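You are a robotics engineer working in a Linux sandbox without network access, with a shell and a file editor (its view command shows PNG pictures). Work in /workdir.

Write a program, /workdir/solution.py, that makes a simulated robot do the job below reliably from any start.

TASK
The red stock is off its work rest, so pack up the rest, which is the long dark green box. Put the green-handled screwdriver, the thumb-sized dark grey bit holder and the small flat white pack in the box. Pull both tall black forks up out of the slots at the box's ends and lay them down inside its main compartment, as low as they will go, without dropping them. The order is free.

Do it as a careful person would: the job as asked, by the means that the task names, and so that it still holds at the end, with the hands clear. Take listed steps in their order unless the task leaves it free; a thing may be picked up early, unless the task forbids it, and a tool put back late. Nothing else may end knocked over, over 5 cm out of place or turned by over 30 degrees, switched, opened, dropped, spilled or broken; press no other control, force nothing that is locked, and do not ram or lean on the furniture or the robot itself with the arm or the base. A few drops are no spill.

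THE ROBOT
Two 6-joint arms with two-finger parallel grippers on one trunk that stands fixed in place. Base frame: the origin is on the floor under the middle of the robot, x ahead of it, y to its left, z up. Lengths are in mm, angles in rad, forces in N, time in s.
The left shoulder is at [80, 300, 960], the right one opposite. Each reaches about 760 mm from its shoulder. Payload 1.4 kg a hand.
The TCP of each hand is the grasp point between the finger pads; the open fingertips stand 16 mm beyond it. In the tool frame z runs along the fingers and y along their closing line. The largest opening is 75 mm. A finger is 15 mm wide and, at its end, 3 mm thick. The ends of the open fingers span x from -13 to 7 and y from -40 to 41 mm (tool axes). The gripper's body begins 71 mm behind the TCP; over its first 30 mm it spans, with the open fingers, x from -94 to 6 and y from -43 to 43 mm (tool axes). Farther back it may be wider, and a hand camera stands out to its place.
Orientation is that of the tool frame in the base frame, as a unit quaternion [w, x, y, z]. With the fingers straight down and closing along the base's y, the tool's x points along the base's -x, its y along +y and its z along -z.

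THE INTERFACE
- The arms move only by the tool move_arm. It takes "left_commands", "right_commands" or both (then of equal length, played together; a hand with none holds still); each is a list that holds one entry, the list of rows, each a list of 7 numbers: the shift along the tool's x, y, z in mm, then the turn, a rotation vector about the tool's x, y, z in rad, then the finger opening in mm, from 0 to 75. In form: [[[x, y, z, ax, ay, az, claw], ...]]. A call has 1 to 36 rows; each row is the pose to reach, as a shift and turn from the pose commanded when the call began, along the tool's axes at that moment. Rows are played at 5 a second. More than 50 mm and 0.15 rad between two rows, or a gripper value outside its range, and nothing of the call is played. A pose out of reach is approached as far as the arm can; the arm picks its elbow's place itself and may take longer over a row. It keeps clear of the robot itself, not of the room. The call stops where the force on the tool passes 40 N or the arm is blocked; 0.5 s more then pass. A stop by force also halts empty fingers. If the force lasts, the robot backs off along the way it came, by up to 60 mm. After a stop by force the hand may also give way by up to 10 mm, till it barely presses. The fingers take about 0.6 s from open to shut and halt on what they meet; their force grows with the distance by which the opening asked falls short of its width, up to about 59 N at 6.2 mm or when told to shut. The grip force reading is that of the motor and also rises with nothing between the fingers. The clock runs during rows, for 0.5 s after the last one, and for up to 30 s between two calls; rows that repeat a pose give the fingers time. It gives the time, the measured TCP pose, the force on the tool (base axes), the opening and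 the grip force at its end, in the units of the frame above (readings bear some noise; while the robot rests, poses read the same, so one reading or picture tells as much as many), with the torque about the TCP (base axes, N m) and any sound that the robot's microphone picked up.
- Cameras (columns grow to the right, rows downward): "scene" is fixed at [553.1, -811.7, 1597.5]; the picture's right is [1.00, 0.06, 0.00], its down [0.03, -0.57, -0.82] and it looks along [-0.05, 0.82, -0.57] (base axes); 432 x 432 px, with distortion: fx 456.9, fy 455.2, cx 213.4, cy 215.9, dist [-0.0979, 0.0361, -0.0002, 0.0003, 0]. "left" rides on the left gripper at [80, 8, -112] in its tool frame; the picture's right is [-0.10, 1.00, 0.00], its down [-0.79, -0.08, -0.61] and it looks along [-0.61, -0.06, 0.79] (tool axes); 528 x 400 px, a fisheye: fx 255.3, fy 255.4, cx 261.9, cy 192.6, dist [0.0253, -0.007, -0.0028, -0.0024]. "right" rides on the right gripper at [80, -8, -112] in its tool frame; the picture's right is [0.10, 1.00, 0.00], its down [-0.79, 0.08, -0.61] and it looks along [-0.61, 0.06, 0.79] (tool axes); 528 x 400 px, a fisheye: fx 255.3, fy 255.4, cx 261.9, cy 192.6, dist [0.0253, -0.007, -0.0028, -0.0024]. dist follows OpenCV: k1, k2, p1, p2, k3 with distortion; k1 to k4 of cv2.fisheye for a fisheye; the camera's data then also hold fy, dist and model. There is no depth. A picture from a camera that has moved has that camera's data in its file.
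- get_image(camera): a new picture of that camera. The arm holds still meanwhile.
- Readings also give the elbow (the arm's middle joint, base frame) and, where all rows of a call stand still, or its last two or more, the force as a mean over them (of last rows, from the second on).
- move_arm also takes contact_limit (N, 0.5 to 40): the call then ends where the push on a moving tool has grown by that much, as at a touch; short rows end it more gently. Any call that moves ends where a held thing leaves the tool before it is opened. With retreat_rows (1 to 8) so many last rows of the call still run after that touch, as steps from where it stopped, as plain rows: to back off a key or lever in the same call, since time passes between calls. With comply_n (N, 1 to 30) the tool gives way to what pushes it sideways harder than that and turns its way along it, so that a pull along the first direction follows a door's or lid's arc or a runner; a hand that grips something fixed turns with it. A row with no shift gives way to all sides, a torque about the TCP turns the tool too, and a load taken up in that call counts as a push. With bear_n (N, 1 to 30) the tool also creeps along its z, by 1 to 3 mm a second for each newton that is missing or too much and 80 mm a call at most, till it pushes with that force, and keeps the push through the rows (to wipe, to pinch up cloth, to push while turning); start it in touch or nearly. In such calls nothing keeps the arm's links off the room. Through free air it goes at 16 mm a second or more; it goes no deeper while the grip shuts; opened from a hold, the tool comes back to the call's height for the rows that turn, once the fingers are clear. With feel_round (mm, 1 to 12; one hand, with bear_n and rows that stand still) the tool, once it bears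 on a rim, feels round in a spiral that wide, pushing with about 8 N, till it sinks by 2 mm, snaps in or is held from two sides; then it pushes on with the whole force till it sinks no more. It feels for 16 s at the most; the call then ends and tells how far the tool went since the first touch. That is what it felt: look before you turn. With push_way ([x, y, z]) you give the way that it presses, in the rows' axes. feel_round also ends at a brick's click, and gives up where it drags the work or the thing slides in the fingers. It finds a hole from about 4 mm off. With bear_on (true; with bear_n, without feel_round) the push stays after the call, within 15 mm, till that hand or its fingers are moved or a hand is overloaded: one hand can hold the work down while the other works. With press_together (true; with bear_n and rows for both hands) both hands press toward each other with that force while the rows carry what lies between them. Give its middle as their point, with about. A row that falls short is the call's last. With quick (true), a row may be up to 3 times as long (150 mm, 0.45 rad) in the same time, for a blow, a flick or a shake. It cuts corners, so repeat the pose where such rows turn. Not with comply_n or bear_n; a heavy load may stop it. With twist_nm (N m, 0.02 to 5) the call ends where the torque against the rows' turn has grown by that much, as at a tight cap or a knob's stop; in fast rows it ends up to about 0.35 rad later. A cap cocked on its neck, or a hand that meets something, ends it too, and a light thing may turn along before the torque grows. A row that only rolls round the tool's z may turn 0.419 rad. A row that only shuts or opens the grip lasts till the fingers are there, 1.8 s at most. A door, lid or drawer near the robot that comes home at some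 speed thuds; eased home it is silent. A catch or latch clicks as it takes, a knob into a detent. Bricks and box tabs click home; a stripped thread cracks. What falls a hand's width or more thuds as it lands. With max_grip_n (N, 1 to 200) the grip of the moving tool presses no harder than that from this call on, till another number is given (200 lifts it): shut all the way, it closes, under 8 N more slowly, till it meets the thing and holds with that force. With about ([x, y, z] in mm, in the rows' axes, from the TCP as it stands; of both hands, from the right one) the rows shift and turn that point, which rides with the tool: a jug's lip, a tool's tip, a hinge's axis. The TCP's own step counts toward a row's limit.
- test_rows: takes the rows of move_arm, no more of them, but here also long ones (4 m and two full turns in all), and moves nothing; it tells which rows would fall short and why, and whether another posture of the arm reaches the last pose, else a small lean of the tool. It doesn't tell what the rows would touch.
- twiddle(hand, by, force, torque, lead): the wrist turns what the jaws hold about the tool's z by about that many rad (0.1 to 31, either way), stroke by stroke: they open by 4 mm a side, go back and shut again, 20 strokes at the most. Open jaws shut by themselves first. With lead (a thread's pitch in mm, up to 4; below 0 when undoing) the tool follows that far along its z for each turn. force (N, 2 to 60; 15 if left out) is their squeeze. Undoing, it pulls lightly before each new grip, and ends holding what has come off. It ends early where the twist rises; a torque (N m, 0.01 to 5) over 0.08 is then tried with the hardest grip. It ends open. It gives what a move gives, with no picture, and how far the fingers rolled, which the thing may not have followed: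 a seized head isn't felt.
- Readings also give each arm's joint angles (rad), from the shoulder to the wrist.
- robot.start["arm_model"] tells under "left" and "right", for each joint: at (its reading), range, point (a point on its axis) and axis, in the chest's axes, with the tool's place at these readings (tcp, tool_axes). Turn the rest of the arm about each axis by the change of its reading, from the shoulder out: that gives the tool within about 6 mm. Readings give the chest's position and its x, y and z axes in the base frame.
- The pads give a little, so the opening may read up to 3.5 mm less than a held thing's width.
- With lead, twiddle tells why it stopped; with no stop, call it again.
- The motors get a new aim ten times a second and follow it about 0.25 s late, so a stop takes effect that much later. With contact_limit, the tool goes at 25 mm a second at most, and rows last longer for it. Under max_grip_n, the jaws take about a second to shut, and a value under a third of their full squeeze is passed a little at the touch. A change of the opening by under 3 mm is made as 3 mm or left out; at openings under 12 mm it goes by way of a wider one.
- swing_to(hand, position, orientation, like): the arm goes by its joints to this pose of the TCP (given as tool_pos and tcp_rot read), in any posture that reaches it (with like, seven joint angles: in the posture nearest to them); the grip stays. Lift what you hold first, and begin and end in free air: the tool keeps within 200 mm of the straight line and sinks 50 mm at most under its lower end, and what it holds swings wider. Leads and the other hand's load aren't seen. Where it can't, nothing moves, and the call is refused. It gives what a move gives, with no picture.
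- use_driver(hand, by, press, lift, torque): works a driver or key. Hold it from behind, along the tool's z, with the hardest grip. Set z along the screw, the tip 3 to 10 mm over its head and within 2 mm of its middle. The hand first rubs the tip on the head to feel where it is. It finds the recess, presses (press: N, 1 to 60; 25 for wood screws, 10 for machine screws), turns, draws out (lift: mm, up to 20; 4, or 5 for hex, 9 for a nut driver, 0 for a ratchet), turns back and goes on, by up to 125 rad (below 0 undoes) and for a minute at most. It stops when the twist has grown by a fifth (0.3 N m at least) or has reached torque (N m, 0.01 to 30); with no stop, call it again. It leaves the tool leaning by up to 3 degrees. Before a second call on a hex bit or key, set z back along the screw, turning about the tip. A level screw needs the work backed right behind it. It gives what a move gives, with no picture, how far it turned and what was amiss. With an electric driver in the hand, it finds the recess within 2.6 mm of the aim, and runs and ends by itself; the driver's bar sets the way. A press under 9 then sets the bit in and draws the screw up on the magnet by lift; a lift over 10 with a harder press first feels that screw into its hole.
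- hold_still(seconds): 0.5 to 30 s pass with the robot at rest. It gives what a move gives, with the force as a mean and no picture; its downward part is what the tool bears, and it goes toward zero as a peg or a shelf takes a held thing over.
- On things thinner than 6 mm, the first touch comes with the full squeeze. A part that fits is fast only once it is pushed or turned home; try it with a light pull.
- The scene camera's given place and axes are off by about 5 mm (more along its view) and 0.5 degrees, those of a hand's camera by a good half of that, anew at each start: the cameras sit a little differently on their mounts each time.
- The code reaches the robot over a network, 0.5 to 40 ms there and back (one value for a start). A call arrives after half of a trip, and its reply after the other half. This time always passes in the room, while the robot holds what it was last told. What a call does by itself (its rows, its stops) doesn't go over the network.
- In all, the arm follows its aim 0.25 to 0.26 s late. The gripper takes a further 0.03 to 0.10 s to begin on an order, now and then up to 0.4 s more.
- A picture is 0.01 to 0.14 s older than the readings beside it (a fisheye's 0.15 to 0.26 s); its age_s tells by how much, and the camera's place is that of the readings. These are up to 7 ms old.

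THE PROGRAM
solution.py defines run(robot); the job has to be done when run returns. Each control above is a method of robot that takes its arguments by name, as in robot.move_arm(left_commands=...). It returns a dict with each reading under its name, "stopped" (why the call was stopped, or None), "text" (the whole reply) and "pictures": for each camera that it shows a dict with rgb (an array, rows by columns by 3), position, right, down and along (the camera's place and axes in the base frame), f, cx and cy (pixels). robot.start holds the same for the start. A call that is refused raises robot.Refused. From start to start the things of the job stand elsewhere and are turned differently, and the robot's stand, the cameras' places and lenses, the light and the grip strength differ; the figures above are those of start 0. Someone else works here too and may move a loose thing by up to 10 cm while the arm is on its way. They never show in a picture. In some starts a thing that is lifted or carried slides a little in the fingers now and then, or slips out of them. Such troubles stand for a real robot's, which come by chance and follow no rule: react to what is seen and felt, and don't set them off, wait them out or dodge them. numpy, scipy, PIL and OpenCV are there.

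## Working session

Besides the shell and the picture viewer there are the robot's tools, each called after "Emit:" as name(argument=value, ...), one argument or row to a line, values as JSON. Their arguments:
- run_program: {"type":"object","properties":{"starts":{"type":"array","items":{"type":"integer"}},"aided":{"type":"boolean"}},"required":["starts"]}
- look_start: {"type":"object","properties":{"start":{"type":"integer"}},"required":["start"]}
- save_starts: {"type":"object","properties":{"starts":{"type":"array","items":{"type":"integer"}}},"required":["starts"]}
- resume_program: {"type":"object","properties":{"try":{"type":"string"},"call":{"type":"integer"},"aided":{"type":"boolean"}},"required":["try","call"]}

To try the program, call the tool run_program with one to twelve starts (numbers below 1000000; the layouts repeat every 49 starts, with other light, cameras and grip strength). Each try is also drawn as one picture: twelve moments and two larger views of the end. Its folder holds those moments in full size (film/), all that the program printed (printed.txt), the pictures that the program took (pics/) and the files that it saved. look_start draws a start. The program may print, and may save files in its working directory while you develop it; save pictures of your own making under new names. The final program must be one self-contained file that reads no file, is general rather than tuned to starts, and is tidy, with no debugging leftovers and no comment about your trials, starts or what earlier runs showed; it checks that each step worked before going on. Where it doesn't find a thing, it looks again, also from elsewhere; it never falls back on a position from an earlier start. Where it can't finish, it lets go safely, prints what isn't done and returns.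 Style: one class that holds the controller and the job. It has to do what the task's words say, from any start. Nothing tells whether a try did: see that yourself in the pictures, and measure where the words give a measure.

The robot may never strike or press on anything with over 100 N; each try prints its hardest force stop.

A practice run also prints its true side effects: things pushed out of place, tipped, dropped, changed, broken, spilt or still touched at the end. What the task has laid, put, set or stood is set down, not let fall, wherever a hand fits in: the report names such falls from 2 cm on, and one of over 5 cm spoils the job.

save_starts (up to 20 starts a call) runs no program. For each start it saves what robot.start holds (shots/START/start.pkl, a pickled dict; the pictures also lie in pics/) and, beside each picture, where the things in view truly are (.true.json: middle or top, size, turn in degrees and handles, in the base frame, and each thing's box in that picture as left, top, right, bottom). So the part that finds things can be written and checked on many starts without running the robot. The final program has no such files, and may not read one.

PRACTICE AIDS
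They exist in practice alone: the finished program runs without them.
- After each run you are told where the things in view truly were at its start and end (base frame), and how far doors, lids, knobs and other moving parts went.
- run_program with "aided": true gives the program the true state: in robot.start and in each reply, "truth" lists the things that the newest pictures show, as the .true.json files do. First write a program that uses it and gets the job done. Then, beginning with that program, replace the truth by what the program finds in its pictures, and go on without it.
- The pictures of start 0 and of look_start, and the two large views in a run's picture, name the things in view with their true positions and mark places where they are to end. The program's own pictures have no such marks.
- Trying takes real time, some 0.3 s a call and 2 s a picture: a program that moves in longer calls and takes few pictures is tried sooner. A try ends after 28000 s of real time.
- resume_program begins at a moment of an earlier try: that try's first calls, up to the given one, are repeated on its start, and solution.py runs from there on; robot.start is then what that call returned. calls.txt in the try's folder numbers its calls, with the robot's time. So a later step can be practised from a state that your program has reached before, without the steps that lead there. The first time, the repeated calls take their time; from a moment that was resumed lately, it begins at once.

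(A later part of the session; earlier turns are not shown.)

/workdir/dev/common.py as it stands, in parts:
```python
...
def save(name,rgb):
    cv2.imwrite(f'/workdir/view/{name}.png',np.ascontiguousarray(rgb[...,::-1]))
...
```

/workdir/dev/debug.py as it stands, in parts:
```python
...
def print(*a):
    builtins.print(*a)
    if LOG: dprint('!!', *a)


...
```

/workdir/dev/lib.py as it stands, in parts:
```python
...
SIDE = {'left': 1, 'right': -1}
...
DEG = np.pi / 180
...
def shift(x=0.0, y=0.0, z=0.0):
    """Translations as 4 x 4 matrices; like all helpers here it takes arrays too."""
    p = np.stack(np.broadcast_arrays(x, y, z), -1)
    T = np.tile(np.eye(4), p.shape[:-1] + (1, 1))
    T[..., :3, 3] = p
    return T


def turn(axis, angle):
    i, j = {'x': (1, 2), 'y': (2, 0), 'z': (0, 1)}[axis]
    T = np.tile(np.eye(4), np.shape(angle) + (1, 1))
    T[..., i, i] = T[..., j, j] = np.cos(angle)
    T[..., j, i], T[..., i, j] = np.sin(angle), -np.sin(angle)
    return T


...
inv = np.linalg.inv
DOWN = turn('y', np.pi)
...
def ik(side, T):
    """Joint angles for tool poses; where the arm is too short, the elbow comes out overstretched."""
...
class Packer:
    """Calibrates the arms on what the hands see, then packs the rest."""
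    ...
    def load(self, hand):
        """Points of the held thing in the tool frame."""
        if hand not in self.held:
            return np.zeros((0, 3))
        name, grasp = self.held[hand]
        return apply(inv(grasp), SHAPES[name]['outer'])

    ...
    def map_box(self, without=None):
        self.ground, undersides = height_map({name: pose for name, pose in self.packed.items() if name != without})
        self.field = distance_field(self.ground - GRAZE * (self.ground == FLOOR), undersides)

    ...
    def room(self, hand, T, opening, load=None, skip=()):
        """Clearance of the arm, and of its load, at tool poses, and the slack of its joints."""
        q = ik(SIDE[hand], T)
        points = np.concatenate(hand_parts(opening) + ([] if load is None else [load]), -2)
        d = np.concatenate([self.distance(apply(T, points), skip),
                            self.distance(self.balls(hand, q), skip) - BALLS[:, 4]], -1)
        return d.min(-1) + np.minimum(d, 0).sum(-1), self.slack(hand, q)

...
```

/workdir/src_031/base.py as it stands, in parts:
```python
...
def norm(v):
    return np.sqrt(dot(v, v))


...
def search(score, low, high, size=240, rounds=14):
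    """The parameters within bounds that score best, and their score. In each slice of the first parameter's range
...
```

View /workdir/view/a.png

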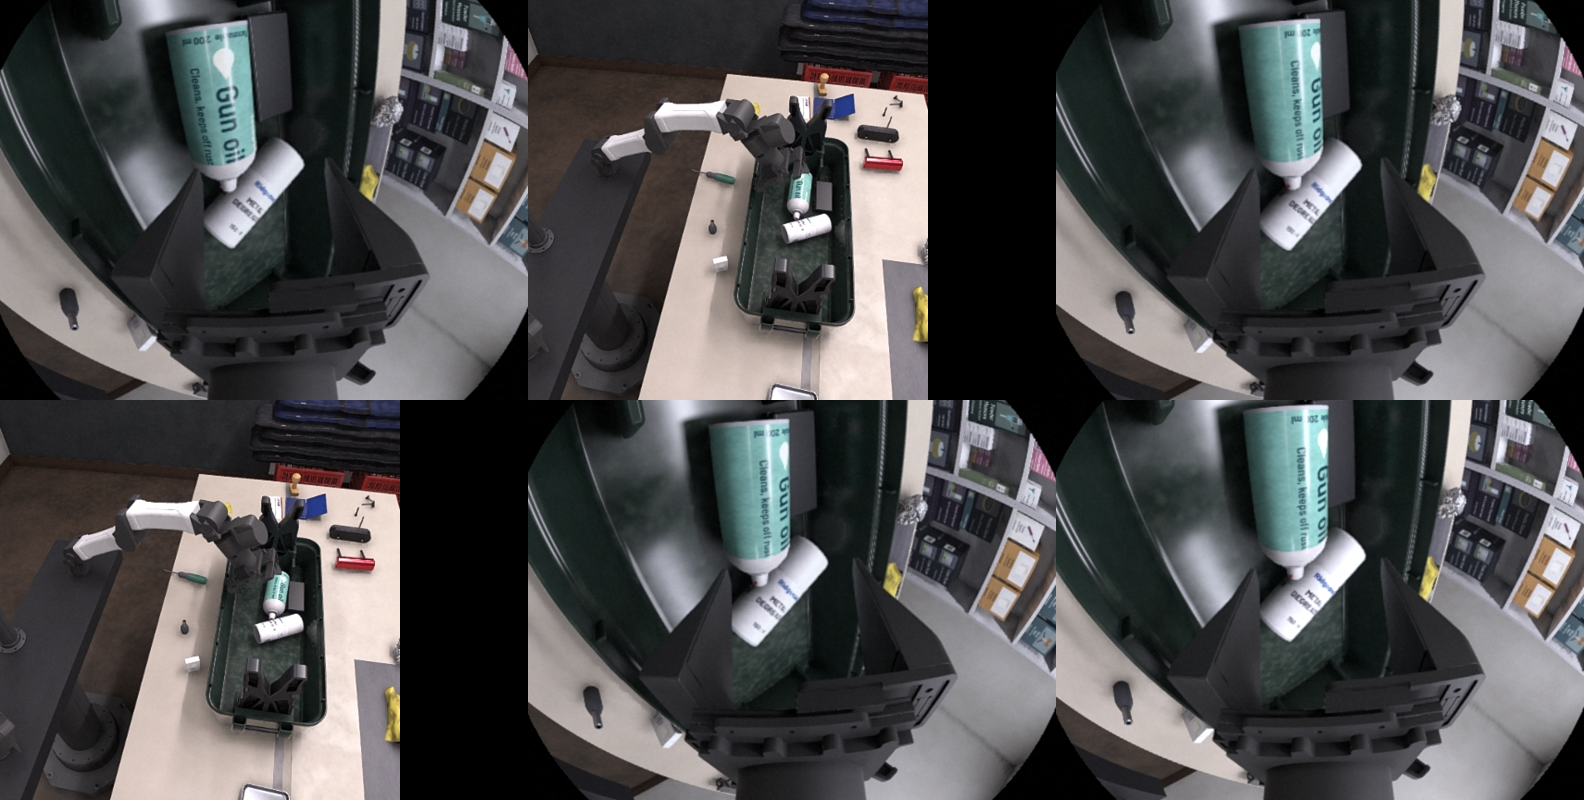

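```bash
cd /workdir && for r in 026_start1000 026_start1003; do echo == $r; awk '/# tool/{c++} c==1' runs/$r/debug.txt | cut -c1-230 | head -48; done; cat dev/exp7.py dev/exp9.py
```

```text
== 026_start1000
   # tool left -2.9643298936493836 [ 0.5 22.   0.6  0.1  7.7]
 54  176s l n 3 at [-417.   283.3  268.5] q [-28. -25.  83.  80.  90.  -1.] F [0.2, -0.3, 0.2] w 75.0 0.2  
 55  181s l n 22 at [-26.8 102.4 131.8] q [ 12.  47.  36.  60.  96. -78.] F [-5.2, 1.9, -2.6] w 75.0 0.1  
 56  182s hold_still {'seconds': 0.7}
 57  183s get_image {'camera': 'left'}
 58  183s get_image {'camera': 'scene'}
   # check box 0.4269230769230769 [-0.3 -0.5 -0.   0.  -0.   0. ]
   # refind oil can 0.5454545454545454 [-0.7  2.7 -0.4 -0.   0.   0.8]
 59  185s l n 3 at [-20.  103.8 129.9] q [ 12.  50.  32.  61.  97. -77.] F [-9.7, 3.4, -4.6] w 75.0 0.2  
 60  186s l n 4 at [-18.6 105.4 119.3] q [ 11.  52.  29.  63.  96. -77.] F [-12.0, 2.1, -5.1] w 75.0 0.0  
 61  187s l n 4 at [-17.5 102.6  96.9] q [ 11.  54.  30.  62.  95. -77.] F [7.2, -1.2, 3.5] w 75.0 0.1  
 62  188s l n 3 at [-20.4 105.1  84.6] q [ 11.  54.  32.  62.  96. -78.] F [5.2, -1.5, 1.9] w 75.0 0.0  
 63  189s l n 5 at [-15.5 107.4  81. ] q [ 12.  56.  30.  62. 100. -77.] F [-9.7, 3.2, -3.9] w 75.0 0.1  
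 64  190s l n 4 at [-10.7 104.2  71. ] q [ 13.  58.  29.  61. 101. -77.] F [-10.5, 3.0, -3.2] w 75.0 0.0  
 65  191s l n 5 at [ -7.2 103.2  56.2] q [ 14.  59.  30.  59. 104. -79.] F [2.4, 0.1, 3.1] w 75.0 0.1  
 66  192s l n 4 at [-2.9 95.4 45.7] q [ 14.  61.  29.  59. 102. -79.] F [6.5, -1.7, 3.9] w 75.0 0.0  
 67  194s l n 2 at [-1.8 96.  53.3] q [ 14.  61.  29.  59. 102. -78.] F [-10.2, 3.1, -1.9] w 74.8 0.1  
 68  195s l n 2 at [-3.9 96.3 45.4] q [ 14.  61.  29.  59. 103. -79.] F [-7.4, 2.2, -4.6] w 74.8 0.1 stopped in row 2 (left hand): the force on the tool passed its limit at 40 N (the readings are from after the stop); the commande
 69  197s hold_still {'seconds': 1.0}
 70  199s l n 3 at [-3.3 95.8 44. ] q [ 14.  60.  32.  56. 102. -79.] F [8.6, -2.7, 0.9] w 60.4 26.5  ['stops so far: 1, the hardest at 40 N']
 71  201s l n 3 at [ -5.4 100.5  44.1] q [ 13.  58.  35.  55. 102. -80.] F [8.3, -4.2, 2.0] w 60.4 26.3  ['stops so far: 1, the hardest at 40 N']
 72  202s l n 3 at [ -4.7 111.5  43.8] q [ 12.  57.  37.  55. 101. -80.] F [-1.4, 0.6, -2.3] w 60.4 26.6  ['stops so far: 1, the hardest at 40 N']
 73  204s l n 3 at [ -3.8 119.7  44.5] q [ 11.  56.  38.  54. 101. -81.] F [12.8, -4.9, 3.2] w 60.4 26.3  ['stops so far: 1, the hardest at 40 N']
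 74  206s l n 3 at [ -2.  126.   43.1] q [ 10.  56.  39.  53. 101. -81.] F [8.9, -3.7, 0.9] w 60.4 25.8  ['stops so far: 1, the hardest at 40 N']
 75  207s l n 3 at [ -1.2 133.8  43.6] q [  9.  55.  42.  51. 100. -82.] F [9.6, -3.1, 1.5] w 60.4 25.9  ['stops so far: 1, the hardest at 40 N']
   = gun oil spray can    [  5. 150.  42.] {'yaw': -5.0, 'tilt': 90, 'foot_top_z': [908.0, 977.0]}
   = white degreaser can  [18. -3. 38.] {'yaw': -64.0, 'tilt': 90, 'foot_top_z': [902.0, 973.0]}
 76  209s l n 2 at [ -0.6 136.6  46.7] q [  9.  55.  42.  51. 100. -82.] F [-0.4, -1.2, -1.2] w 64.4 0.3  ['stops so far: 1, the hardest at 40 N']
 77  210s l n 3 at [ -0.6 136.5  46.6] q [  9.  55.  42.  51. 100. -82.] F [1.7, -0.6, -1.1] w 75.0 0.1  ['stops so far: 1, the hardest at 40 N']
 78  215s l n 4 at [ -5.9 140.5  66. ] q [  9.  52.  42.  52. 100. -81.] F [-8.5, 1.6, -4.1] w 75.0 0.0  ['stops so far: 1, the hardest at 40 N']
 79  216s l n 3 at [-10.7 139.1  84.5] q [  9.  52.  38.  56.  99. -80.] F [-11.4, 2.5, -4.7] w 75.0 0.1  ['stops so far: 1, the hardest at 40 N']
 80  217s l n 3 at [-15.7 142.5  78.8] q [  9.  53.  36.  59. 100. -79.] F [-7.8, 1.6, -3.4] w 75.0 0.1  ['stops so far: 1, the hardest at 40 N']
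 81  218s l n 3 at [-16.7 144.1  80.4] q [  9.  53.  37.  59. 100. -78.] F [11.6, -3.5, 2.4] w 75.0 0.1  ['stops so far: 1, the hardest at 40 N']
 82  219s l n 5 at [-19.6 145.3 104.5] q [  9.  50.  36.  59. 101. -78.] F [12.5, -2.8, 4.2] w 75.0 0.0  ['stops so far: 1, the hardest at 40 N']
 83  219s l n 3 at [-19.3 143.3 116.7] q [ 10.  49.  36.  59. 103. -78.] F [-7.2, 2.6, -4.7] w 75.0 0.1  ['stops so far: 1, the hardest at 40 N']
 84  220s l n 3 at [-22.4 143.8 128.3] q [ 10.  47.  38.  57. 103. -77.] F [-6.5, 1.8, -4.4] w 75.0 0.2  ['stops so far: 1, the hardest at 40 N']
 85  221s l n 3 at [-25.7 139.5 141. ] q [ 10.  47.  37.  59. 104. -77.] F [5.1, -0.9, 1.5] w 75.0 0.1  ['stops so far: 1, the hardest at 40 N']
 86  223s l n 4 at [-53.8  94.3 181.6] q [ 15.  35.  50.  54. 103. -83.] F [0.2, 0.7, 1.0] w 75.0 0.1  ['stops so far: 1, the hardest at 40 N']
 87  224s hold_still {'seconds': 0.7}
 88  225s get_image {'camera': 'left'}
   # look after oil can 0.6216216216216216 [ 13.1 141.   42.5] [-0.1 -1.  -0. ]
   = oil spray button     [14. 70. 42.] {'now': -0.0}
   = gun oil spray can    [ 19. 149.  42.] {'yaw': 176.0, 'tilt': 90, 'foot_top_z': [904.0, 981.0]}
 89  236s l n 35 at [-48.7  58.6 163.1] q [ 2. 45. 35. 64. 76. 88.] F [2.8, -1.1, 3.0] w 75.0 0.0  ['stops so far: 1, the hardest at 40 N']
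 90  237s hold_still {'seconds': 0.7}
 91  238s get_image {'camera': 'left'}
   # look after degreaser 0.6363636363636364 [27.2  5.9 38. ] [-0.9 -0.4  0. ]
   = white degreaser can  [18. -3. 38.] {'yaw': -64.0, 'tilt': 90, 'foot_top_z': [902.0, 973.0]}
== 026_start1003
   # tool right -13.026320229799152 [ 0.1 35.   0.7  0.5  8. ]
 54  172s r n 3 at [-411.8 -297.3  265.3] q [-25. -25.  86.  78.  90.  -0.] F [0.3, 0.1, 0.9] w 75.1 0.0  
 55  177s r n 22 at [-16.7  41.5 130.9] q [ 13.  54.  37.  45.  70. 105.] F [-12.7, -2.1, -5.1] w 75.1 0.0  
 56  178s hold_still {'seconds': 0.7}
 57  179s get_image {'camera': 'right'}
 58  179s get_image {'camera': 'scene'}
   # check box 0.5815899581589958 [ 0.4 -0.1 -0.  -0.  -0.   0. ]
   # refind oil can 0.7424242424242424 [-4.3  4.5  0.4 -0.   0.   0.2]
 59  180s r n 3 at [-15.4  48.4 121.6] q [ 13.  57.  32.  48.  69. 105.] F [-13.8, -2.7, -4.2] w 75.1 0.0  
 60  181s r n 3 at [-14.5  50.1 120.1] q [ 13.  58.  30.  49.  69. 106.] F [-3.6, -0.1, -0.5] w 75.1 0.0  
 61  182s r n 5 at [-17.   55.9  89.5] q [ 14.  60.  33.  48.  68. 107.] F [5.7, 0.2, 0.8] w 75.1 0.1  
 62  183s r n 2 at [-16.8  60.3  88.2] q [ 14.  60.  33.  47.  68. 107.] F [6.1, 1.2, 2.1] w 75.1 0.2  
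 63  184s r n 3 at [-15.4  63.1  72. ] q [ 15.  60.  35.  45.  71. 108.] F [9.9, 1.7, 2.3] w 75.1 0.0  
 64  185s r n 3 at [-13.4  66.1  64.7] q [ 15.  60.  38.  42.  71. 109.] F [9.5, 3.1, 1.6] w 75.1 0.1  
 65  186s r n 6 at [-11.   75.4  63.5] q [ 17.  59.  39.  40.  75. 108.] F [-6.8, -2.2, -1.5] w 75.1 0.0  
 66  187s r n 5 at [-1.8 80.9 51.6] q [ 18.  60.  41.  34.  77. 107.] F [7.5, 2.0, 1.6] w 75.1 0.0  
 67  189s r n 3 at [-3.9 80.7 51.6] q [ 18.  59.  43.  34.  78. 107.] F [-7.6, -2.6, -1.4] w 60.5 26.2  
 68  191s r n 3 at [-1.2 84.3 51. ] q [ 18.  61.  39.  35.  78. 108.] F [-8.8, -3.9, -1.1] w 60.5 32.0  
 69  193s r n 4 at [-3.3 95.1 52.9] q [ 19.  62.  38.  36.  79. 108.] F [-10.5, -5.7, -1.5] w 60.5 32.1  
 70  195s r n 3 at [ -2.5 102.5  52.2] q [ 20.  63.  35.  37.  80. 109.] F [-11.1, -4.7, -1.7] w 60.5 32.4  
 71  196s r n 3 at [  0.3 115.6  66.4] q [ 21.  65.  30.  38.  80. 109.] F [-13.0, -5.5, -0.9] w 60.5 32.1  
 72  198s r n 4 at [  1.5 123.5  63.7] q [ 22.  66.  30.  36.  81. 109.] F [7.5, 3.1, 1.2] w 60.5 31.8 stopped in row 4 (right hand): the force on the tool passed its limit at 40 N (the readings are from after the stop); the comma
 73  200s hold_still {'seconds': 1.0}
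 74  201s r n 2 at [ -4.3 119.7  48. ] q [ 21.  67.  30.  39.  80. 109.] F [13.5, 5.3, 1.3] w 60.5 31.9 stopped in row 2 (right hand): the force on the tool passed its limit at 40 N (the readings are from after the stop); the comm
 75  203s hold_still {'seconds': 1.0}
 76  204s r n 2 at [ -1.  120.7  76.8] q [ 21.  65.  29.  38.  80. 110.] F [-23.6, -9.4, -4.4] w 60.5 32.0  ['stops so far: 2, the hardest at 40 N']
 77  205s r n 4 at [ -7.5 119.4  42.1] q [ 21.  67.  29.  40.  80. 110.] F [7.8, 2.1, 0.7] w 60.5 32.3 stopped in row 3 (right hand): the force on the tool passed its limit at 40 N (the readings are from after the stop); the comma
 78  207s hold_still {'seconds': 1.0}
   = gun oil spray can    [ -3. 154.  42.] {'yaw': 1.0, 'tilt': 90, 'foot_top_z': [908.0, 977.0]}
   = white degreaser can  [19. 12. 38.] {'yaw': -72.0, 'tilt': 90, 'foot_top_z': [908.0, 968.0]}
 79  208s r n 2 at [ -5.9 120.3  52.6] q [ 21.  65.  31.  38.  80. 110.] F [-7.2, -2.9, -2.2] w 64.4 0.1  ['stops so far: 3, the hardest at 40 N']
 80  210s r n 3 at [ -5.5 120.5  64.6] q [ 21.  65.  30.  39.  80. 109.] F [-10.7, -4.1, -2.0] w 75.1 0.1  ['stops so far: 3, the hardest at 40 N']
 81  215s r n 4 at [-10.7 110.2  49.2] q [ 21.  62.  37.  36.  79. 109.] F [14.9, 5.9, 1.3] w 75.1 0.0  ['stops so far: 3, the hardest at 40 N']
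 82  216s r n 6 at [-13.   99.1  71.1] q [ 19.  59.  39.  37.  78. 108.] F [-2.2, 0.1, -3.9] w 75.1 0.0  ['stops so far: 3, the hardest at 40 N']
 83  217s r n 3 at [-14.4  90.4  81.1] q [ 18.  59.  38.  40.  75. 108.] F [-1.6, 0.5, -1.3] w 75.1 0.0  ['stops so far: 3, the hardest at 40 N']
 84  217s r n 3 at [-14.4  86.2  96.5] q [ 17.  58.  36.  41.  72. 108.] F [8.4, 2.6, 2.0] w 75.1 0.0  ['stops so far: 3, the hardest at 40 N']
 85  218s r n 3 at [-16.5  80.9  99.5] q [ 17.  58.  36.  42.  72. 107.] F [11.7, 4.1, 0.2] w 75.1 0.0  ['stops so far: 3, the hardest at 40 N']
 86  219s r n 4 at [-15.8  75.2 114. ] q [ 16.  56.  37.  42.  72. 107.] F [8.6, 2.1, 2.3] w 75.1 0.1  ['stops so far: 3, the hardest at 40 N']
 87  220s r n 3 at [-16.4  74.6 124.6] q [ 16.  54.  39.  39.  72. 108.] F [2.1, -0.6, -1.5] w 75.1 0.0  ['stops so far: 3, the hardest at 40 N']
 88  221s r n 3 at [-14.7  73.9 147.3] q [ 16.  53.  37.  40.  72. 107.] F [-1.1, 0.0, -0.7] w 75.1 0.2  ['stops so far: 3, the hardest at 40 N']
 89  223s r n 4 at [-63.9 101.9 182.4] q [ 21.  47.  36.  49.  78. 102.] F [-3.2, -1.3, -3.1] w 75.1 0.0  ['stops so far: 3, the hardest at 40 N']
 90  224s hold_still {'seconds': 0.7}
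 91  225s get_image {'camera': 'right'}
   # look after oil can 0.5882352941176471 [  8.5 146.3  42.5] [ 0. -1. -0.]
   = oil spray button     [ 7. 74. 42.] {'now': -0.0}
   = gun oil spray can    [  7. 154.  42.] {'yaw': -179.0, 'tilt': 90, 'foot_top_z': [907.0, 977.0]}
 92  231s r n 8 at [-40.6 -78.4 167.2] q [  5.  35.  56.  46.  81. 100.] F [5.2, 0.3, -0.1] w 75.1 0.1  ['stops so far: 3, the hardest at 40 N']
 93  232s hold_still {'seconds': 0.7}


RESUME = ['017_start103', '017_start104', '017_start106', '017_start109']


def run(robot):
    p = Debug(robot)
    try:
        if robot.start['time'] > 1:
            p.restore(1)
        else:
            p.survey()
        hand = p.draw_can('oil can', 36)
        p.peek(hand, 'can', 'range box', 'jag', 'button')
        hand = p.roll_can('degreaser', 36)
        p.peek(hand, 'can', 'range box', 'jag', 'button')
        for hand in SIDE: p.park(hand)
        p.peek(None, 'can', 'range box', 'jag', 'button')
    except Exception:
        print(traceback.format_exc()[-700:])
    p.dump()


def run(robot):
    h = 'right'
    np.set_printoptions(precision=1, suppress=True, linewidth=200)
    def show(tag, r):
        builtins.print(tag, '%.1f' % r['time'], np.array(r[h + '_joint angles'])[JOINTS] / DEG, r[h + '_tool_pos'], r[h + '_wrist_force'], r[h + '_moment'], r.get('stopped'))
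    show('start', robot.start)
    for k in range(6):
        show('hold', robot.hold_still(seconds=0.5))
    for c in ('scene', 'right', 'left'):
        r = robot.get_image(camera=c)
        for t in r.get('truth') or []:
            if 'can' in t['name'] or 'box' in t['name'] or 'wide' in t['name']: builtins.print(c, t['name'], t['centre'], t.get('tilt'), t.get('foot_top_z'))
    for k in range(3):
        show('zero', robot.move_arm(right_commands=[[[0.0] * 7] * 2]))
    for k in range(4):
        show('on', robot.move_arm(right_commands=[[[0, -3.3, 2.6, 0.01, -0.003, 0.0035, 0]] * 2]))
        show('hold', robot.hold_still(seconds=1.0))
    robot.get_image(camera='scene')
```

```bash
cd /workdir && for r in runs/024_* runs/026_* runs/030_*; do echo "== $r $(grep -m1 '# cal' $r/debug.txt | cut -c1-60)"; grep -m1 '# tool' $r/debug.txt; awk '/# tool/{c++} c==1' $r/debug.txt | grep -E ' w (5|6)[0-9]\.' | head -1 | cut -c1-170; done
```

```text
== runs/024_start139    # cal 0.48337388483373883 [687.1  92.1 900.5  -0.    0.  
   # tool left -6.077674777057599 [ 0.  24.   0.7  0.   8. ]
 69  325s l n 3 at [-2.1 93.  50.2] q [ 17.  61.  32.  50.  99. -80.] F [-5.0, 2.0, 0.0] w 60.1 25.6  
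== runs/024_start141    # cal 0.5224145583666223 [636.7 -49.5 895.8  -0.    0.   
   # tool left -9.095233263391746 [ 0.1 25.6  0.7  0.   8. ]
 66  355s l n 3 at [-6.2 91.9 46. ] q [ 32.  61.  34.  47. 108. -69.] F [-4.0, 2.8, -0.1] w 60.6 26.6  
== runs/024_start143    # cal 0.49852133502323615 [682.  114.6 898.3   0.    0.  
   # tool left -3.592612983237114 [ 0.3 30.   0.6  0.   8. ]
 70  330s l n 3 at [-5.8 88.7 43.3] q [ 15.  58.  37.  51.  98. -80.] F [1.1, 0.1, 0.0] w 60.0 30.8  
== runs/024_start144    # cal 0.43689710610932475 [685.7 120.2 898.6  -0.    0.  
   # tool left -3.864394351956713 [ 0.4 27.5  0.6  0.   8. ]
 68  305s l n 3 at [-7.3 89.1 45.6] q [ 15.  59.  35.  51.  98. -80.] F [3.0, 0.4, 2.4] w 60.0 27.3  
== runs/024_start145    # cal 0.5008605851979346 [672.  107.9 898.3   0.    0.   
   # tool left -3.154694532021119 [ 0.3 30.9  0.6  0.   7.4]
 68  331s l n 3 at [-4.2 87.3 44.4] q [ 16.  59.  35.  54.  98. -79.] F [-8.4, 2.6, -0.1] w 60.1 27.2  
== runs/024_start148    # cal 0.46282051282051284 [673.4 155.6 900.7   0.    0.  
   # tool left -2.558300890687573 [0.3 5.3 0.6 0.2 8. ]
 68  296s l n 3 at [ -4.3 110.   46.4] q [ 11.  60.  33.  57. 104. -84.] F [4.0, -1.7, 0.7] w 60.3 27.7  
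== runs/024_start158    # cal 0.5033277870216306 [683.1 -85.8 896.5  -0.    0.   
   # tool right -30.338834539660542 [ 0.3 35.   0.7  0.5  8. ]
 67  325s r n 3 at [-7.  80.1 49.2] q [ 19.  59.  46.  26.  79. 106.] F [1.2, -1.0, 2.8] w 60.0 30.6  
== runs/024_start184    # cal 0.5012798634812287 [677.9   9.9 897.9   0.    0.   
   # tool left -10.42719440389468 [ 1.3 32.1 -0.7 -0.2  8. ]
 67  331s l n 3 at [-2.9 77.1 44.2] q [ 21.  60.  35.  49. 111. 105.] F [6.7, -2.5, 4.3] w 60.3 30.0  
== runs/026_start1000    # cal 0.5064620355411955 [675.7 137.3 902.2  -0.    0.   
   # tool left -2.9643298936493836 [ 0.5 22.   0.6  0.1  7.7]
 70  199s l n 3 at [-3.3 95.8 44. ] q [ 14.  60.  32.  56. 102. -79.] F [8.6, -2.7, 0.9] w 60.4 26.5  ['stops so far: 1, the hardest at 40 N']
== runs/026_start1003    # cal 0.5239448051948052 [ 674.5 -105.1  896.8   -0.     
   # tool right -13.026320229799152 [ 0.1 35.   0.7  0.5  8. ]
 67  189s r n 3 at [-3.9 80.7 51.6] q [ 18.  59.  43.  34.  78. 107.] F [-7.6, -2.6, -1.4] w 60.5 26.2  
== runs/026_start993    # cal 0.5227747597158379 [632.8 -49.9 897.8  -0.    0.   
   # tool left -8.502762060580151 [ 1.  29.4 -0.7 -0.2  8. ]
 70  204s l n 3 at [-6.3 84.1 45.7] q [ 29.  59.  33.  59. 117. 112.] F [5.9, -4.1, 1.7] w 59.8 30.0  
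== runs/030_start349659    # cal 0.5047658516369664 [632.8 109.3 899.4  -0.    0.   
   # tool left -1.5561175468600834 [ 0.8 -0.1  0.5  0.3  5.2]
 69  216s l n 3 at [ -2.2 116.4  46.7] q [ 17.  60.  30.  67. 111. -76.] F [2.7, -0.6, 0.9] w 60.5 26.2  
== runs/030_start819656    # cal 0.48722245496439043 [674.7 116.1 898.4  -0.    0.  
   # tool left -3.1436831715199234 [ 0.1 27.2  0.6  0.   7.8]
 67  205s l n 3 at [-3.2 93.  46.5] q [ 15.  59.  34.  54. 100. -79.] F [-2.2, 0.4, 0.3] w 60.1 30.3  
== runs/030_start865305    # cal 0.504180602006689 [675.9 101.5 898.8   0.    0.   -
   # tool left -3.33162155326149 [ 0.9 29.9  0.6  0.   8. ]
 69  207s l n 3 at [-5.4 85.9 52.6] q [ 17.  60.  31.  55.  98. -80.] F [-7.9, 2.0, 1.0] w 59.8 27.2  
== runs/030_start98029    # cal 0.515728476821192 [ 686.  -108.4  900.2   -0.     0
   # tool right -23.29488367939573 [ 0.9 35.   0.7  0.5  8. ]
 67  185s r n 3 at [-7.6 80.4 50.6] q [ 18.  58.  45.  29.  80. 106.] F [4.7, 0.8, 0.1] w 60.4 26.7  
```

```bash
cd /workdir && cat > dev/t65.py <<'EOF'
"""where in the logged runs is the elbow nearly straight?"""
import re,glob,sys,collections,numpy as np
tab=collections.defaultdict(list)
for f in [f for pat in sys.argv[1:] for f in sorted(glob.glob('/workdir/runs/%s_*/debug.txt'%pat))]:
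    phase='survey'; tools=0; per=collections.defaultdict(list)
    for l in open(f):
        if '# tool' in l: tools+=1; phase='oil' if tools==1 else 'degr'
        m=re.search(r'# (item|release) (\w+)',l)
        if m: phase=m.group(2)
        m=re.search(r' q \[([^\]]*)\] F \[([^\]]*)\]',l)
        if m:
            q=np.array(m.group(1).split(),float); F=np.linalg.norm(eval(m.group(2)))
            per[phase].append(q[2]); tab[int(q[2]//2*2)].append((F,'stopped' in l))
    print(f[-28:-10],{k:int(min(v)) for k,v in per.items()})
for k in sorted(tab)[:14]:
    v=np.array(tab[k]); print(k,len(v),'F mean %.1f max %.1f stops %d'%(v[:,0].mean(),v[:,0].max(),v[:,1].sum()))
EOF
python3 dev/t65.py 021 022 023 024 026 030; cat runs/027_start1000/printed.txt | head -40
```

```text
/runs/021_start126 {'survey': 47, 'oil': 32, 'degr': 32, 'screwdriver': 28, 'bit': 21, 'pack': 31, 'wide': 31, 'narrow': 32}
/runs/021_start132 {'survey': 46, 'oil': 33, 'degr': 32, 'screwdriver': 32, 'bit': 27, 'pack': 32, 'wide': 27, 'narrow': 34}
/runs/021_start138 {'survey': 35, 'oil': 33, 'degr': 28, 'screwdriver': 30, 'bit': 33, 'pack': 33, 'wide': 31, 'narrow': 41}
/runs/021_start166 {'survey': 46, 'oil': 35, 'degr': 34, 'screwdriver': 33, 'bit': 33, 'pack': 30, 'wide': 29, 'narrow': 32}
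r/runs/022_start11 {'survey': 36, 'oil': 27, 'degr': 29, 'screwdriver': 26, 'bit': 31, 'pack': 32, 'wide': 31, 'narrow': 35}
r/runs/022_start14 {'survey': 34, 'oil': 33, 'degr': 35, 'screwdriver': 33, 'bit': 33, 'pack': 33, 'wide': 30, 'narrow': 36}
ir/runs/022_start5 {'survey': 44, 'oil': 36, 'degr': 34, 'screwdriver': 32, 'bit': 32, 'pack': 33, 'wide': 33, 'narrow': 37}
ir/runs/022_start9 {'survey': 35, 'oil': 34, 'degr': 34, 'screwdriver': 34, 'bit': 34, 'pack': 30, 'wide': 37, 'narrow': 30}
ir/runs/023_start1 {'survey': 35, 'oil': 29, 'degr': 35, 'screwdriver': 34, 'bit': 32, 'pack': 35, 'wide': 38, 'narrow': 34}
r/runs/023_start10 {'survey': 47, 'oil': 32, 'degr': 35, 'screwdriver': 29, 'bit': 36, 'pack': 74, 'wide': 37, 'narrow': 63}
r/runs/023_start15 {'survey': 35, 'oil': 28, 'degr': 16, 'screwdriver': 32, 'bit': 32, 'pack': 33, 'wide': 31, 'narrow': 36}
ir/runs/023_start8 {'survey': 45, 'oil': 34, 'degr': 31, 'screwdriver': 31, 'bit': 31, 'pack': 30, 'wide': 31, 'narrow': 35}
/runs/024_start139 {'survey': 35, 'oil': 30, 'degr': 30, 'screwdriver': 30, 'bit': 32, 'pack': 32, 'wide': 30, 'narrow': 33}
/runs/024_start141 {'survey': 44, 'oil': 34, 'degr': 27, 'screwdriver': 34, 'bit': 32, 'pack': 35, 'wide': 36, 'narrow': 37}
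/runs/024_start143 {'survey': 35, 'oil': 34, 'degr': 33, 'screwdriver': 33, 'bit': 32, 'pack': 32, 'wide': 31, 'narrow': 36}
/runs/024_start144 {'survey': 34, 'oil': 35, 'degr': 31, 'screwdriver': 32, 'bit': 31, 'pack': 35, 'wide': 30, 'narrow': 29}
/runs/024_start145 {'survey': 35, 'oil': 35, 'degr': 33, 'screwdriver': 34, 'bit': 32, 'pack': 36, 'wide': 27, 'narrow': 33}
/runs/024_start148 {'survey': 36, 'oil': 32, 'degr': 34, 'screwdriver': 32, 'bit': 31, 'pack': 32, 'wide': 30, 'narrow': 34}
/runs/024_start158 {'survey': 40, 'oil': 31, 'degr': 33, 'screwdriver': 33, 'bit': 34, 'pack': 31, 'wide': 32, 'narrow': 42}
/runs/024_start184 {'survey': 48, 'oil': 34, 'degr': 33, 'screwdriver': 34, 'bit': 31, 'pack': 35, 'wide': 33, 'narrow': 34}
runs/026_start1000 {'survey': 36, 'oil': 29, 'degr': 32, 'screwdriver': 33, 'bit': 32, 'pack': 34, 'wide': 27, 'narrow': 34}
runs/026_start1003 {'survey': 35, 'oil': 29, 'degr': 33, 'screwdriver': 30, 'bit': 32, 'pack': 32, 'wide': 33, 'narrow': 38}
/runs/026_start993 {'survey': 40, 'oil': 29, 'degr': 37, 'screwdriver': 32, 'bit': 32, 'pack': 33, 'wide': 37, 'narrow': 35}
ns/030_start349659 {'survey': 35, 'oil': 30, 'degr': 19, 'screwdriver': 32, 'bit': 36, 'pack': 49, 'wide': 33, 'narrow': 37}
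ns/030_start819656 {'survey': 37, 'oil': 34, 'degr': 34, 'screwdriver': 34, 'bit': 34, 'pack': 34, 'wide': 30, 'narrow': 34}
ns/030_start865305 {'survey': 37, 'oil': 31, 'degr': 33, 'screwdriver': 33, 'bit': 34, 'pack': 33, 'wide': 31, 'narrow': 32}
uns/030_start98029 {'survey': 33, 'oil': 29, 'degr': 33, 'screwdriver': 33, 'bit': 34, 'pack': 32, 'wide': 30, 'narrow': 36}
16 1 F mean 2.9 max 2.9 stops 0
18 9 F mean 2.7 max 5.1 stops 0
20 7 F mean 5.2 max 8.6 stops 0
22 8 F mean 4.1 max 6.5 stops 0
24 11 F mean 5.3 max 12.1 stops 0
26 15 F mean 7.8 max 23.5 stops 0
28 36 F mean 7.5 max 25.8 stops 2
30 90 F mean 5.9 max 15.5 stops 2
32 316 F mean 6.0 max 15.9 stops 0
34 853 F mean 6.0 max 17.7 stops 0
36 1409 F mean 5.8 max 17.4 stops 0
38 1211 F mean 5.9 max 19.0 stops 0
40 696 F mean 5.9 max 17.0 stops 0
42 490 F mean 5.9 max 18.1 stops 0
40 [-0.6  0.3  0.1] [-0.6  0.3  0.1] dz 3 [-5.0, 0.5, -2.3]  False
38 [-0.8  1.  -0.6] [-0.8  1.  -0.6] dz 2 [-3.2, 1.1, -1.8]  False
36 [-0.9  1.  -0.6] [-0.9  1.  -0.6] dz 3 [-7.3, 2.9, -3.9]  False
34 [-0.8  0.9 -0.6] [-0.8  0.9 -0.6] dz 3 [-5.7, 1.8, -2.7]  False
32 [-0.9  1.  -0.6] [-0.9  1.  -0.6] dz 4 [-7.5, 1.6, -3.2]  False
30 [-0.8  0.8 -0.5] [-0.8  0.7 -0.5] dz 4 [-11.5, 2.9, -6.0]  False
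28 [-0.4 -0.2 -0.1] [-0.4 -0.2 -0.1] dz 5 [-0.6, -0.7, 0.7]  False
26 [-0.5  0.1 -0.2] [-0.5  0.1 -0.2] dz 4 [-1.6, 0.9, 0.2]  False
24 [-0.1 -0.6  0.3] [-0.1 -0.5  0.1] dz 4 [1.7, -1.0, 1.5]  False
22 [-1.1  1.5 -0.9] [-1.1  1.5 -0.9] dz 3 [1.3, -0.1, 1.5]  False
20 [-0.7  1.1 -0.4] [-0.7  0.7 -0.4] dz 3 [-2.2, 0.2, -0.7]  False
18 [-1.6  2.4 -1.3] [-1.6  2.4 -1.3] dz 4 [1.6, -0.8, 2.3]  False
16 [-2.5  4.4 -2.3] [-2.1  3.6 -1.8] dz 3 [1.7, -0.1, 1.1]  False
14 [-2.8  5.  -2.7] [-2.8  5.  -2.7] dz 3 [-3.9, 0.8, -1.4]  False
18 [-0.5 -0.  -0.2] [-0.5 -0.  -0.2] dz 5 [-3.4, 1.3, -0.8]  False
22 [0.5 0.1 0.2] [0.5 0.  0.2] dz -5 [0.6, -0.8, -0.5]  False
26 [-0.7  1.6 -1.4] [-0.7  1.6 -1.1] dz -1 [-5.1, 1.9, -2.9]  False
30 [-0.2  1.4 -0.9] [-0.1  1.3 -0.9] dz -5 [3.9, 0.3, 1.4]  False
34 [ 0.7  0.1 -0. ] [ 0.7  0.1 -0. ] dz -7 [9.0, -1.9, 5.0]  False
40 [-0.8 -0.3  0.3] [-0.7 -0.3  0.3] dz 9 [-2.2, 0.8, 0.9]  False
38 [-0.5  0.2 -0. ] [-0.5  0.2 -0. ] dz 4 [-8.5, 2.3, -1.6]  False
36 [-0.6  0.2 -0.1] [-0.6  0.1 -0.1] dz 6 [-7.2, 1.6, -1.8]  False
34 [-0.3 -0.  -0.2] [-0.3 -0.  -0.2] dz 5 [-10.1, 3.3, -3.7]  False
32 [-0.5  0.2 -0.1] [-0.5  0.2 -0.1] dz 5 [-11.3, 3.6, -3.8]  False
30 [-0.4 -0.2  0.1] [-0.4 -0.2  0.1] dz 6 [-4.7, 1.1, -1.4]  False
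28 [-1.1  1.2 -0.6] [-1.   1.1 -0.6] dz 5 [-5.0, 0.4, -1.8]  False
26 [-0.4 -0.4  0. ] [-0.4 -0.3  0. ] dz 6 [3.7, -1.4, 2.7]  False
24 [-0.1 -0.8  0.5] [-0.1 -0.8  0.5] dz 6 [-1.6, 0.8, 0.8]  False
22 [-0.7  1.1 -0.3] [-0.7  0.6 -0.2] dz 4 [-9.1, 2.5, -2.8]  False
20 [-1.7  2.6 -1.2] [-1.7  2.6 -1.2] dz 4 [0.7, -0.3, 0.6]  False
18 [-0.9  0.9 -0.4] [-1.   1.  -0.5] dz 5 [-7.9, 1.5, -1.6]  False
16 [-1.9  3.  -1.6] [-1.9  3.  -1.6] dz 4 [-4.2, 1.4, -0.3]  False
14 [-2.9  4.9 -2.6] [-2.9  4.9 -2.6] dz 5 [-4.3, 0.6, -0.8]  False
18 [-0.9  0.9 -0.5] [-0.9  0.9 -0.5] dz 5 [-3.7, 1.2, -0.3]  False
22 [ 1.1 -2.4  1.1] [ 1.2 -2.1  1.1] dz -1 [5.8, -1.1, 0.7]  False
26 [ 1.1 -1.5  0.8] [ 1.1 -1.4  0.8] dz -5 [-2.1, 1.4, -1.5]  False
30 [ 0.9 -0.7  0.2] [ 0.9 -0.2  0.1] dz -9 [9.1, -3.3, 1.6]  False
34 [ 1.  -0.2  0.1] [ 1.  -0.2  0.1] dz -11 [1.4, 0.4, -1.8]  False
```

```bash
cd /workdir && cat > dev/t66.py <<'EOF'
"""oil-can grasps: clearance against elbow angle"""
import sys, pickle, copy, glob
exec(open('/workdir/dev/lib.py').read())
np.set_printoptions(precision=2, suppress=True, linewidth=220)
def state(folder):
    x=pickle.load(open(folder+'/log.pkl','rb')); n=pickle.load(open(folder+'/notes.pkl','rb'))
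    i=n['tool'][0][0]
    class R: start=x[i][2] if 'time' in x[i][2] else x[i][3]['last']
    p=Packer(R); p.__dict__.update(copy.deepcopy(x[i+1][3]['own'])); p.state=x[i][3]['last']; p.map_box()
    return p,n['tool'][0][1]
if __name__=='__main__':
  for f in sys.argv[1:]:
    p,hand=state('/workdir/runs/'+f); name='oil can'
    pose=p.box@p.packed[name]; place=pose@shift(z=-38)
    attitude, heading = shift(*-pose[:3, 3]) @ pose, np.arctan2(pose[1, 2], pose[0, 2])
    def grasps(X):
        flip, along, about, lean, depth, skew = X.T
        tool = turn('z', heading + np.pi * np.floor(flip)) @ turn('x', about) @ turn('y', lean)
        return shift(z=along) @ inv(attitude) @ tool @ DOWN @ shift(3, 0, -depth) @ turn('z',skew)
    p.map_box(name)
    print(f,hand,p.box[:2,3])
    for dmax in (8,11):
      for need in (33,38,43):
        def parts(X):
            T=np.array([pose,place])[:,None]@grasps(X)
            c,s=p.room(hand,T,75.0); q=ik(SIDE[hand],T)[...,2]/DEG
            return c.min(0),s.min(0),q.min(0)
        def score(X):
            c,s,q=parts(X); return c+5*np.minimum(s-4,0)+5*np.minimum(q-need,0)
        X,v=search(score,(0,-55,-1,-1,0,0),(1.99,35,1,1,dmax,0),240,40)
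        print('  ',dmax,need,X,np.ravel(parts(X[None])))
EOF
python3 dev/t66.py 026_start1000 026_start1003 026_start993 024_start184 024_start158 030_start349659
```

```text
026_start1000 left [675.67 137.33]
   8 33 [ 0.05 31.18  0.57  0.02  8.    0.  ] [ 9.98  5.16 33.06]
   8 38 [ 0.72 30.58  0.59  0.02  8.    0.  ] [ 9.51 10.14 38.04]
   8 43 [ 0.71 30.06  0.61  0.01  8.    0.  ] [ 8.94 15.11 43.01]
   11 33 [ 0.   23.01  0.58  0.08 11.    0.  ] [11.75  5.12 33.02]
   11 38 [ 0.91 22.5   0.6   0.08 11.    0.  ] [11.28 10.11 38.01]
   11 43 [ 0.8  17.57  0.62  0.1  10.99  0.  ] [10.45 15.13 43.02]
026_start1003 right [ 674.47 -105.12]
   8 33 [ 0.78 35.    0.67  0.46  8.    0.  ] [ 4.68  4.   33.43]
   8 38 [ 0.98 35.    0.69  0.47  8.    0.  ] [ 4.13  4.38 38.01]
   8 43 [ 0.46 35.    0.72  0.48  8.    0.  ] [ 3.42  4.87 43.  ]
   11 33 [ 0.   32.56  0.7   0.44 11.    0.  ] [ 6.25  4.   37.8 ]
   11 38 [ 0.87 32.7   0.7   0.43 11.    0.  ] [ 6.23  4.   38.02]
   11 43 [ 0.04 35.    0.73  0.4  11.    0.  ] [ 5.6   4.33 43.01]
026_start993 left [632.76 -49.95]
   8 33 [ 1.96 35.   -0.65 -0.2   8.    0.  ] [ 6.5   4.56 33.03]
   8 38 [ 1.98 35.   -0.66 -0.19  8.    0.  ] [ 6.22  8.02 38.04]
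   8 43 [ 1.8  35.   -0.68 -0.18  8.    0.  ] [ 5.94  8.59 43.06]
   11 33 [ 1.93 35.   -0.65 -0.2   9.73  0.  ] [ 7.81  4.65 33.12]
   11 38 [ 1.99 34.38 -0.66 -0.19 10.59  0.  ] [ 7.6   7.97 38.04]
   11 43 [ 1.79 32.92 -0.67 -0.18 11.    0.  ] [ 7.15  8.63 43.  ]
024_start184 left [677.89   9.87]
   8 33 [ 1.63 32.89 -0.69 -0.17  8.    0.  ] [ 5.59  4.06 33.7 ]
   8 38 [ 1.43 27.56 -0.7  -0.18  8.    0.  ] [ 5.23  8.38 38.02]
   8 43 [  0.51 -29.6    0.75   0.11   8.     0.  ] [ 4.58 13.38 43.01]
   11 33 [ 1.92 34.68 -0.69 -0.16 11.    0.  ] [ 7.08  4.13 33.77]
   11 38 [  0.09 -27.96   0.74   0.14  11.     0.  ] [ 6.91  8.41 38.05]
   11 43 [  0.33 -27.15   0.75   0.11  11.     0.  ] [ 6.76 13.39 43.03]
024_start158 right [683.14 -85.77]
   8 33 [ 0.22 35.    0.75  0.46  8.    0.  ] [ 2.8   4.   33.01]
   8 38 [ 0.07 35.    0.78  0.42  8.    0.  ] [ 2.26  7.53 38.01]
   8 43 [ 0.01 35.    0.81  0.43  8.    0.  ] [-2.49  8.11 42.99]
   11 33 [ 0.04 35.    0.75  0.41 11.    0.  ] [ 5.01  4.   33.02]
   11 38 [ 0.84 34.69  0.77  0.44 11.    0.  ] [ 4.41  7.49 38.  ]
   11 43 [ 0.96 35.    0.8   0.44 11.    0.  ] [ 0.89  8.02 43.  ]
030_start349659 left [632.84 109.3 ]
   8 33 [ 0.45 35.    0.44  0.02  8.    0.  ] [14.1   4.57 33.1 ]
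   8 38 [ 0.73 35.    0.46  0.02  8.    0.  ] [13.59  9.48 38.01]
   8 43 [ 0.97 34.99  0.48  0.02  8.    0.  ] [12.94 14.5  43.03]
   11 33 [ 0.19 29.7   0.45  0.08 10.99  0.  ] [16.01  4.51 33.04]
   11 38 [ 0.25 26.28  0.47  0.1  11.    0.  ] [15.19  9.51 38.04]
   11 43 [ 0.5  24.66  0.49  0.11 11.    0.  ] [14.41 14.51 43.04]
```

```bash
cd /workdir && cat > dev/sheet.py <<'EOF'
import sys
from PIL import Image, ImageDraw
import numpy as np
run,out=sys.argv[1:3]; names=sys.argv[3:]; cols=3
ims=[]
for n in names:
    m=Image.open(f'/workdir/runs/{run}/pics/{n}.png').convert('RGB')
    m=Image.fromarray((255*(np.array(m)/255.)**.6).astype('uint8')).resize((528,400) if 'scene' not in n else (400,400)); ImageDraw.Draw(m).text((4,4),n,fill=(255,255,0)); ims.append(m)
W=Image.new('RGB',(528*cols,400*((len(ims)+cols-1)//cols)))
for i,m in enumerate(ims): W.paste(m,(528*(i%cols),400*(i//cols)))
W.save('/workdir/view/'+out)
EOF
ls runs/031_start331571/pics | grep png | tr '\n' ' '; python3 dev/sheet.py 031_start331571 a.png 556_right 578_right 579_scene 606_right 631_right 660_right
```

```text
000_left.png 000_right.png 000_scene.png 001_scene.png 011_left.png 015_left.png 019_left.png 023_left.png 027_left.png 031_left.png 037_left.png 042_right.png 046_right.png 050_right.png 054_right.png 058_right.png 062_right.png 067_right.png 070_scene.png 076_left.png 077_scene.png 110_left.png 115_left.png 120_scene.png 122_right.png 150_right.png 154_scene.png 156_right.png 188_right.png 192_scene.png 194_right.png 224_right.png 227_scene.png 229_right.png 260_right.png 264_right.png 267_right.png 272_right.png 276_left.png 278_scene.png 283_left.png 284_scene.png 309_left.png 310_scene.png 339_right.png 342_right.png 346_left.png 349_left.png 352_scene.png 356_right.png 357_scene.png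 382_right.png 383_scene.png 410_right.png 413_right.png 418_left.png 419_scene.png 442_left.png 443_scene.png 468_left.png 472_left.png 476_left.png 477_scene.png 501_left.png 502_scene.png 525_left.png 530_left.png 531_scene.png 548_left.png 549_scene.png 556_right.png 557_scene.png 574_right.png 575_scene.png 578_right.png 579_scene.png 606_right.png 611_right.png 612_scene.png 627_right.png 628_scene.png 631_right.png 632_scene.png 660_right.png 
```

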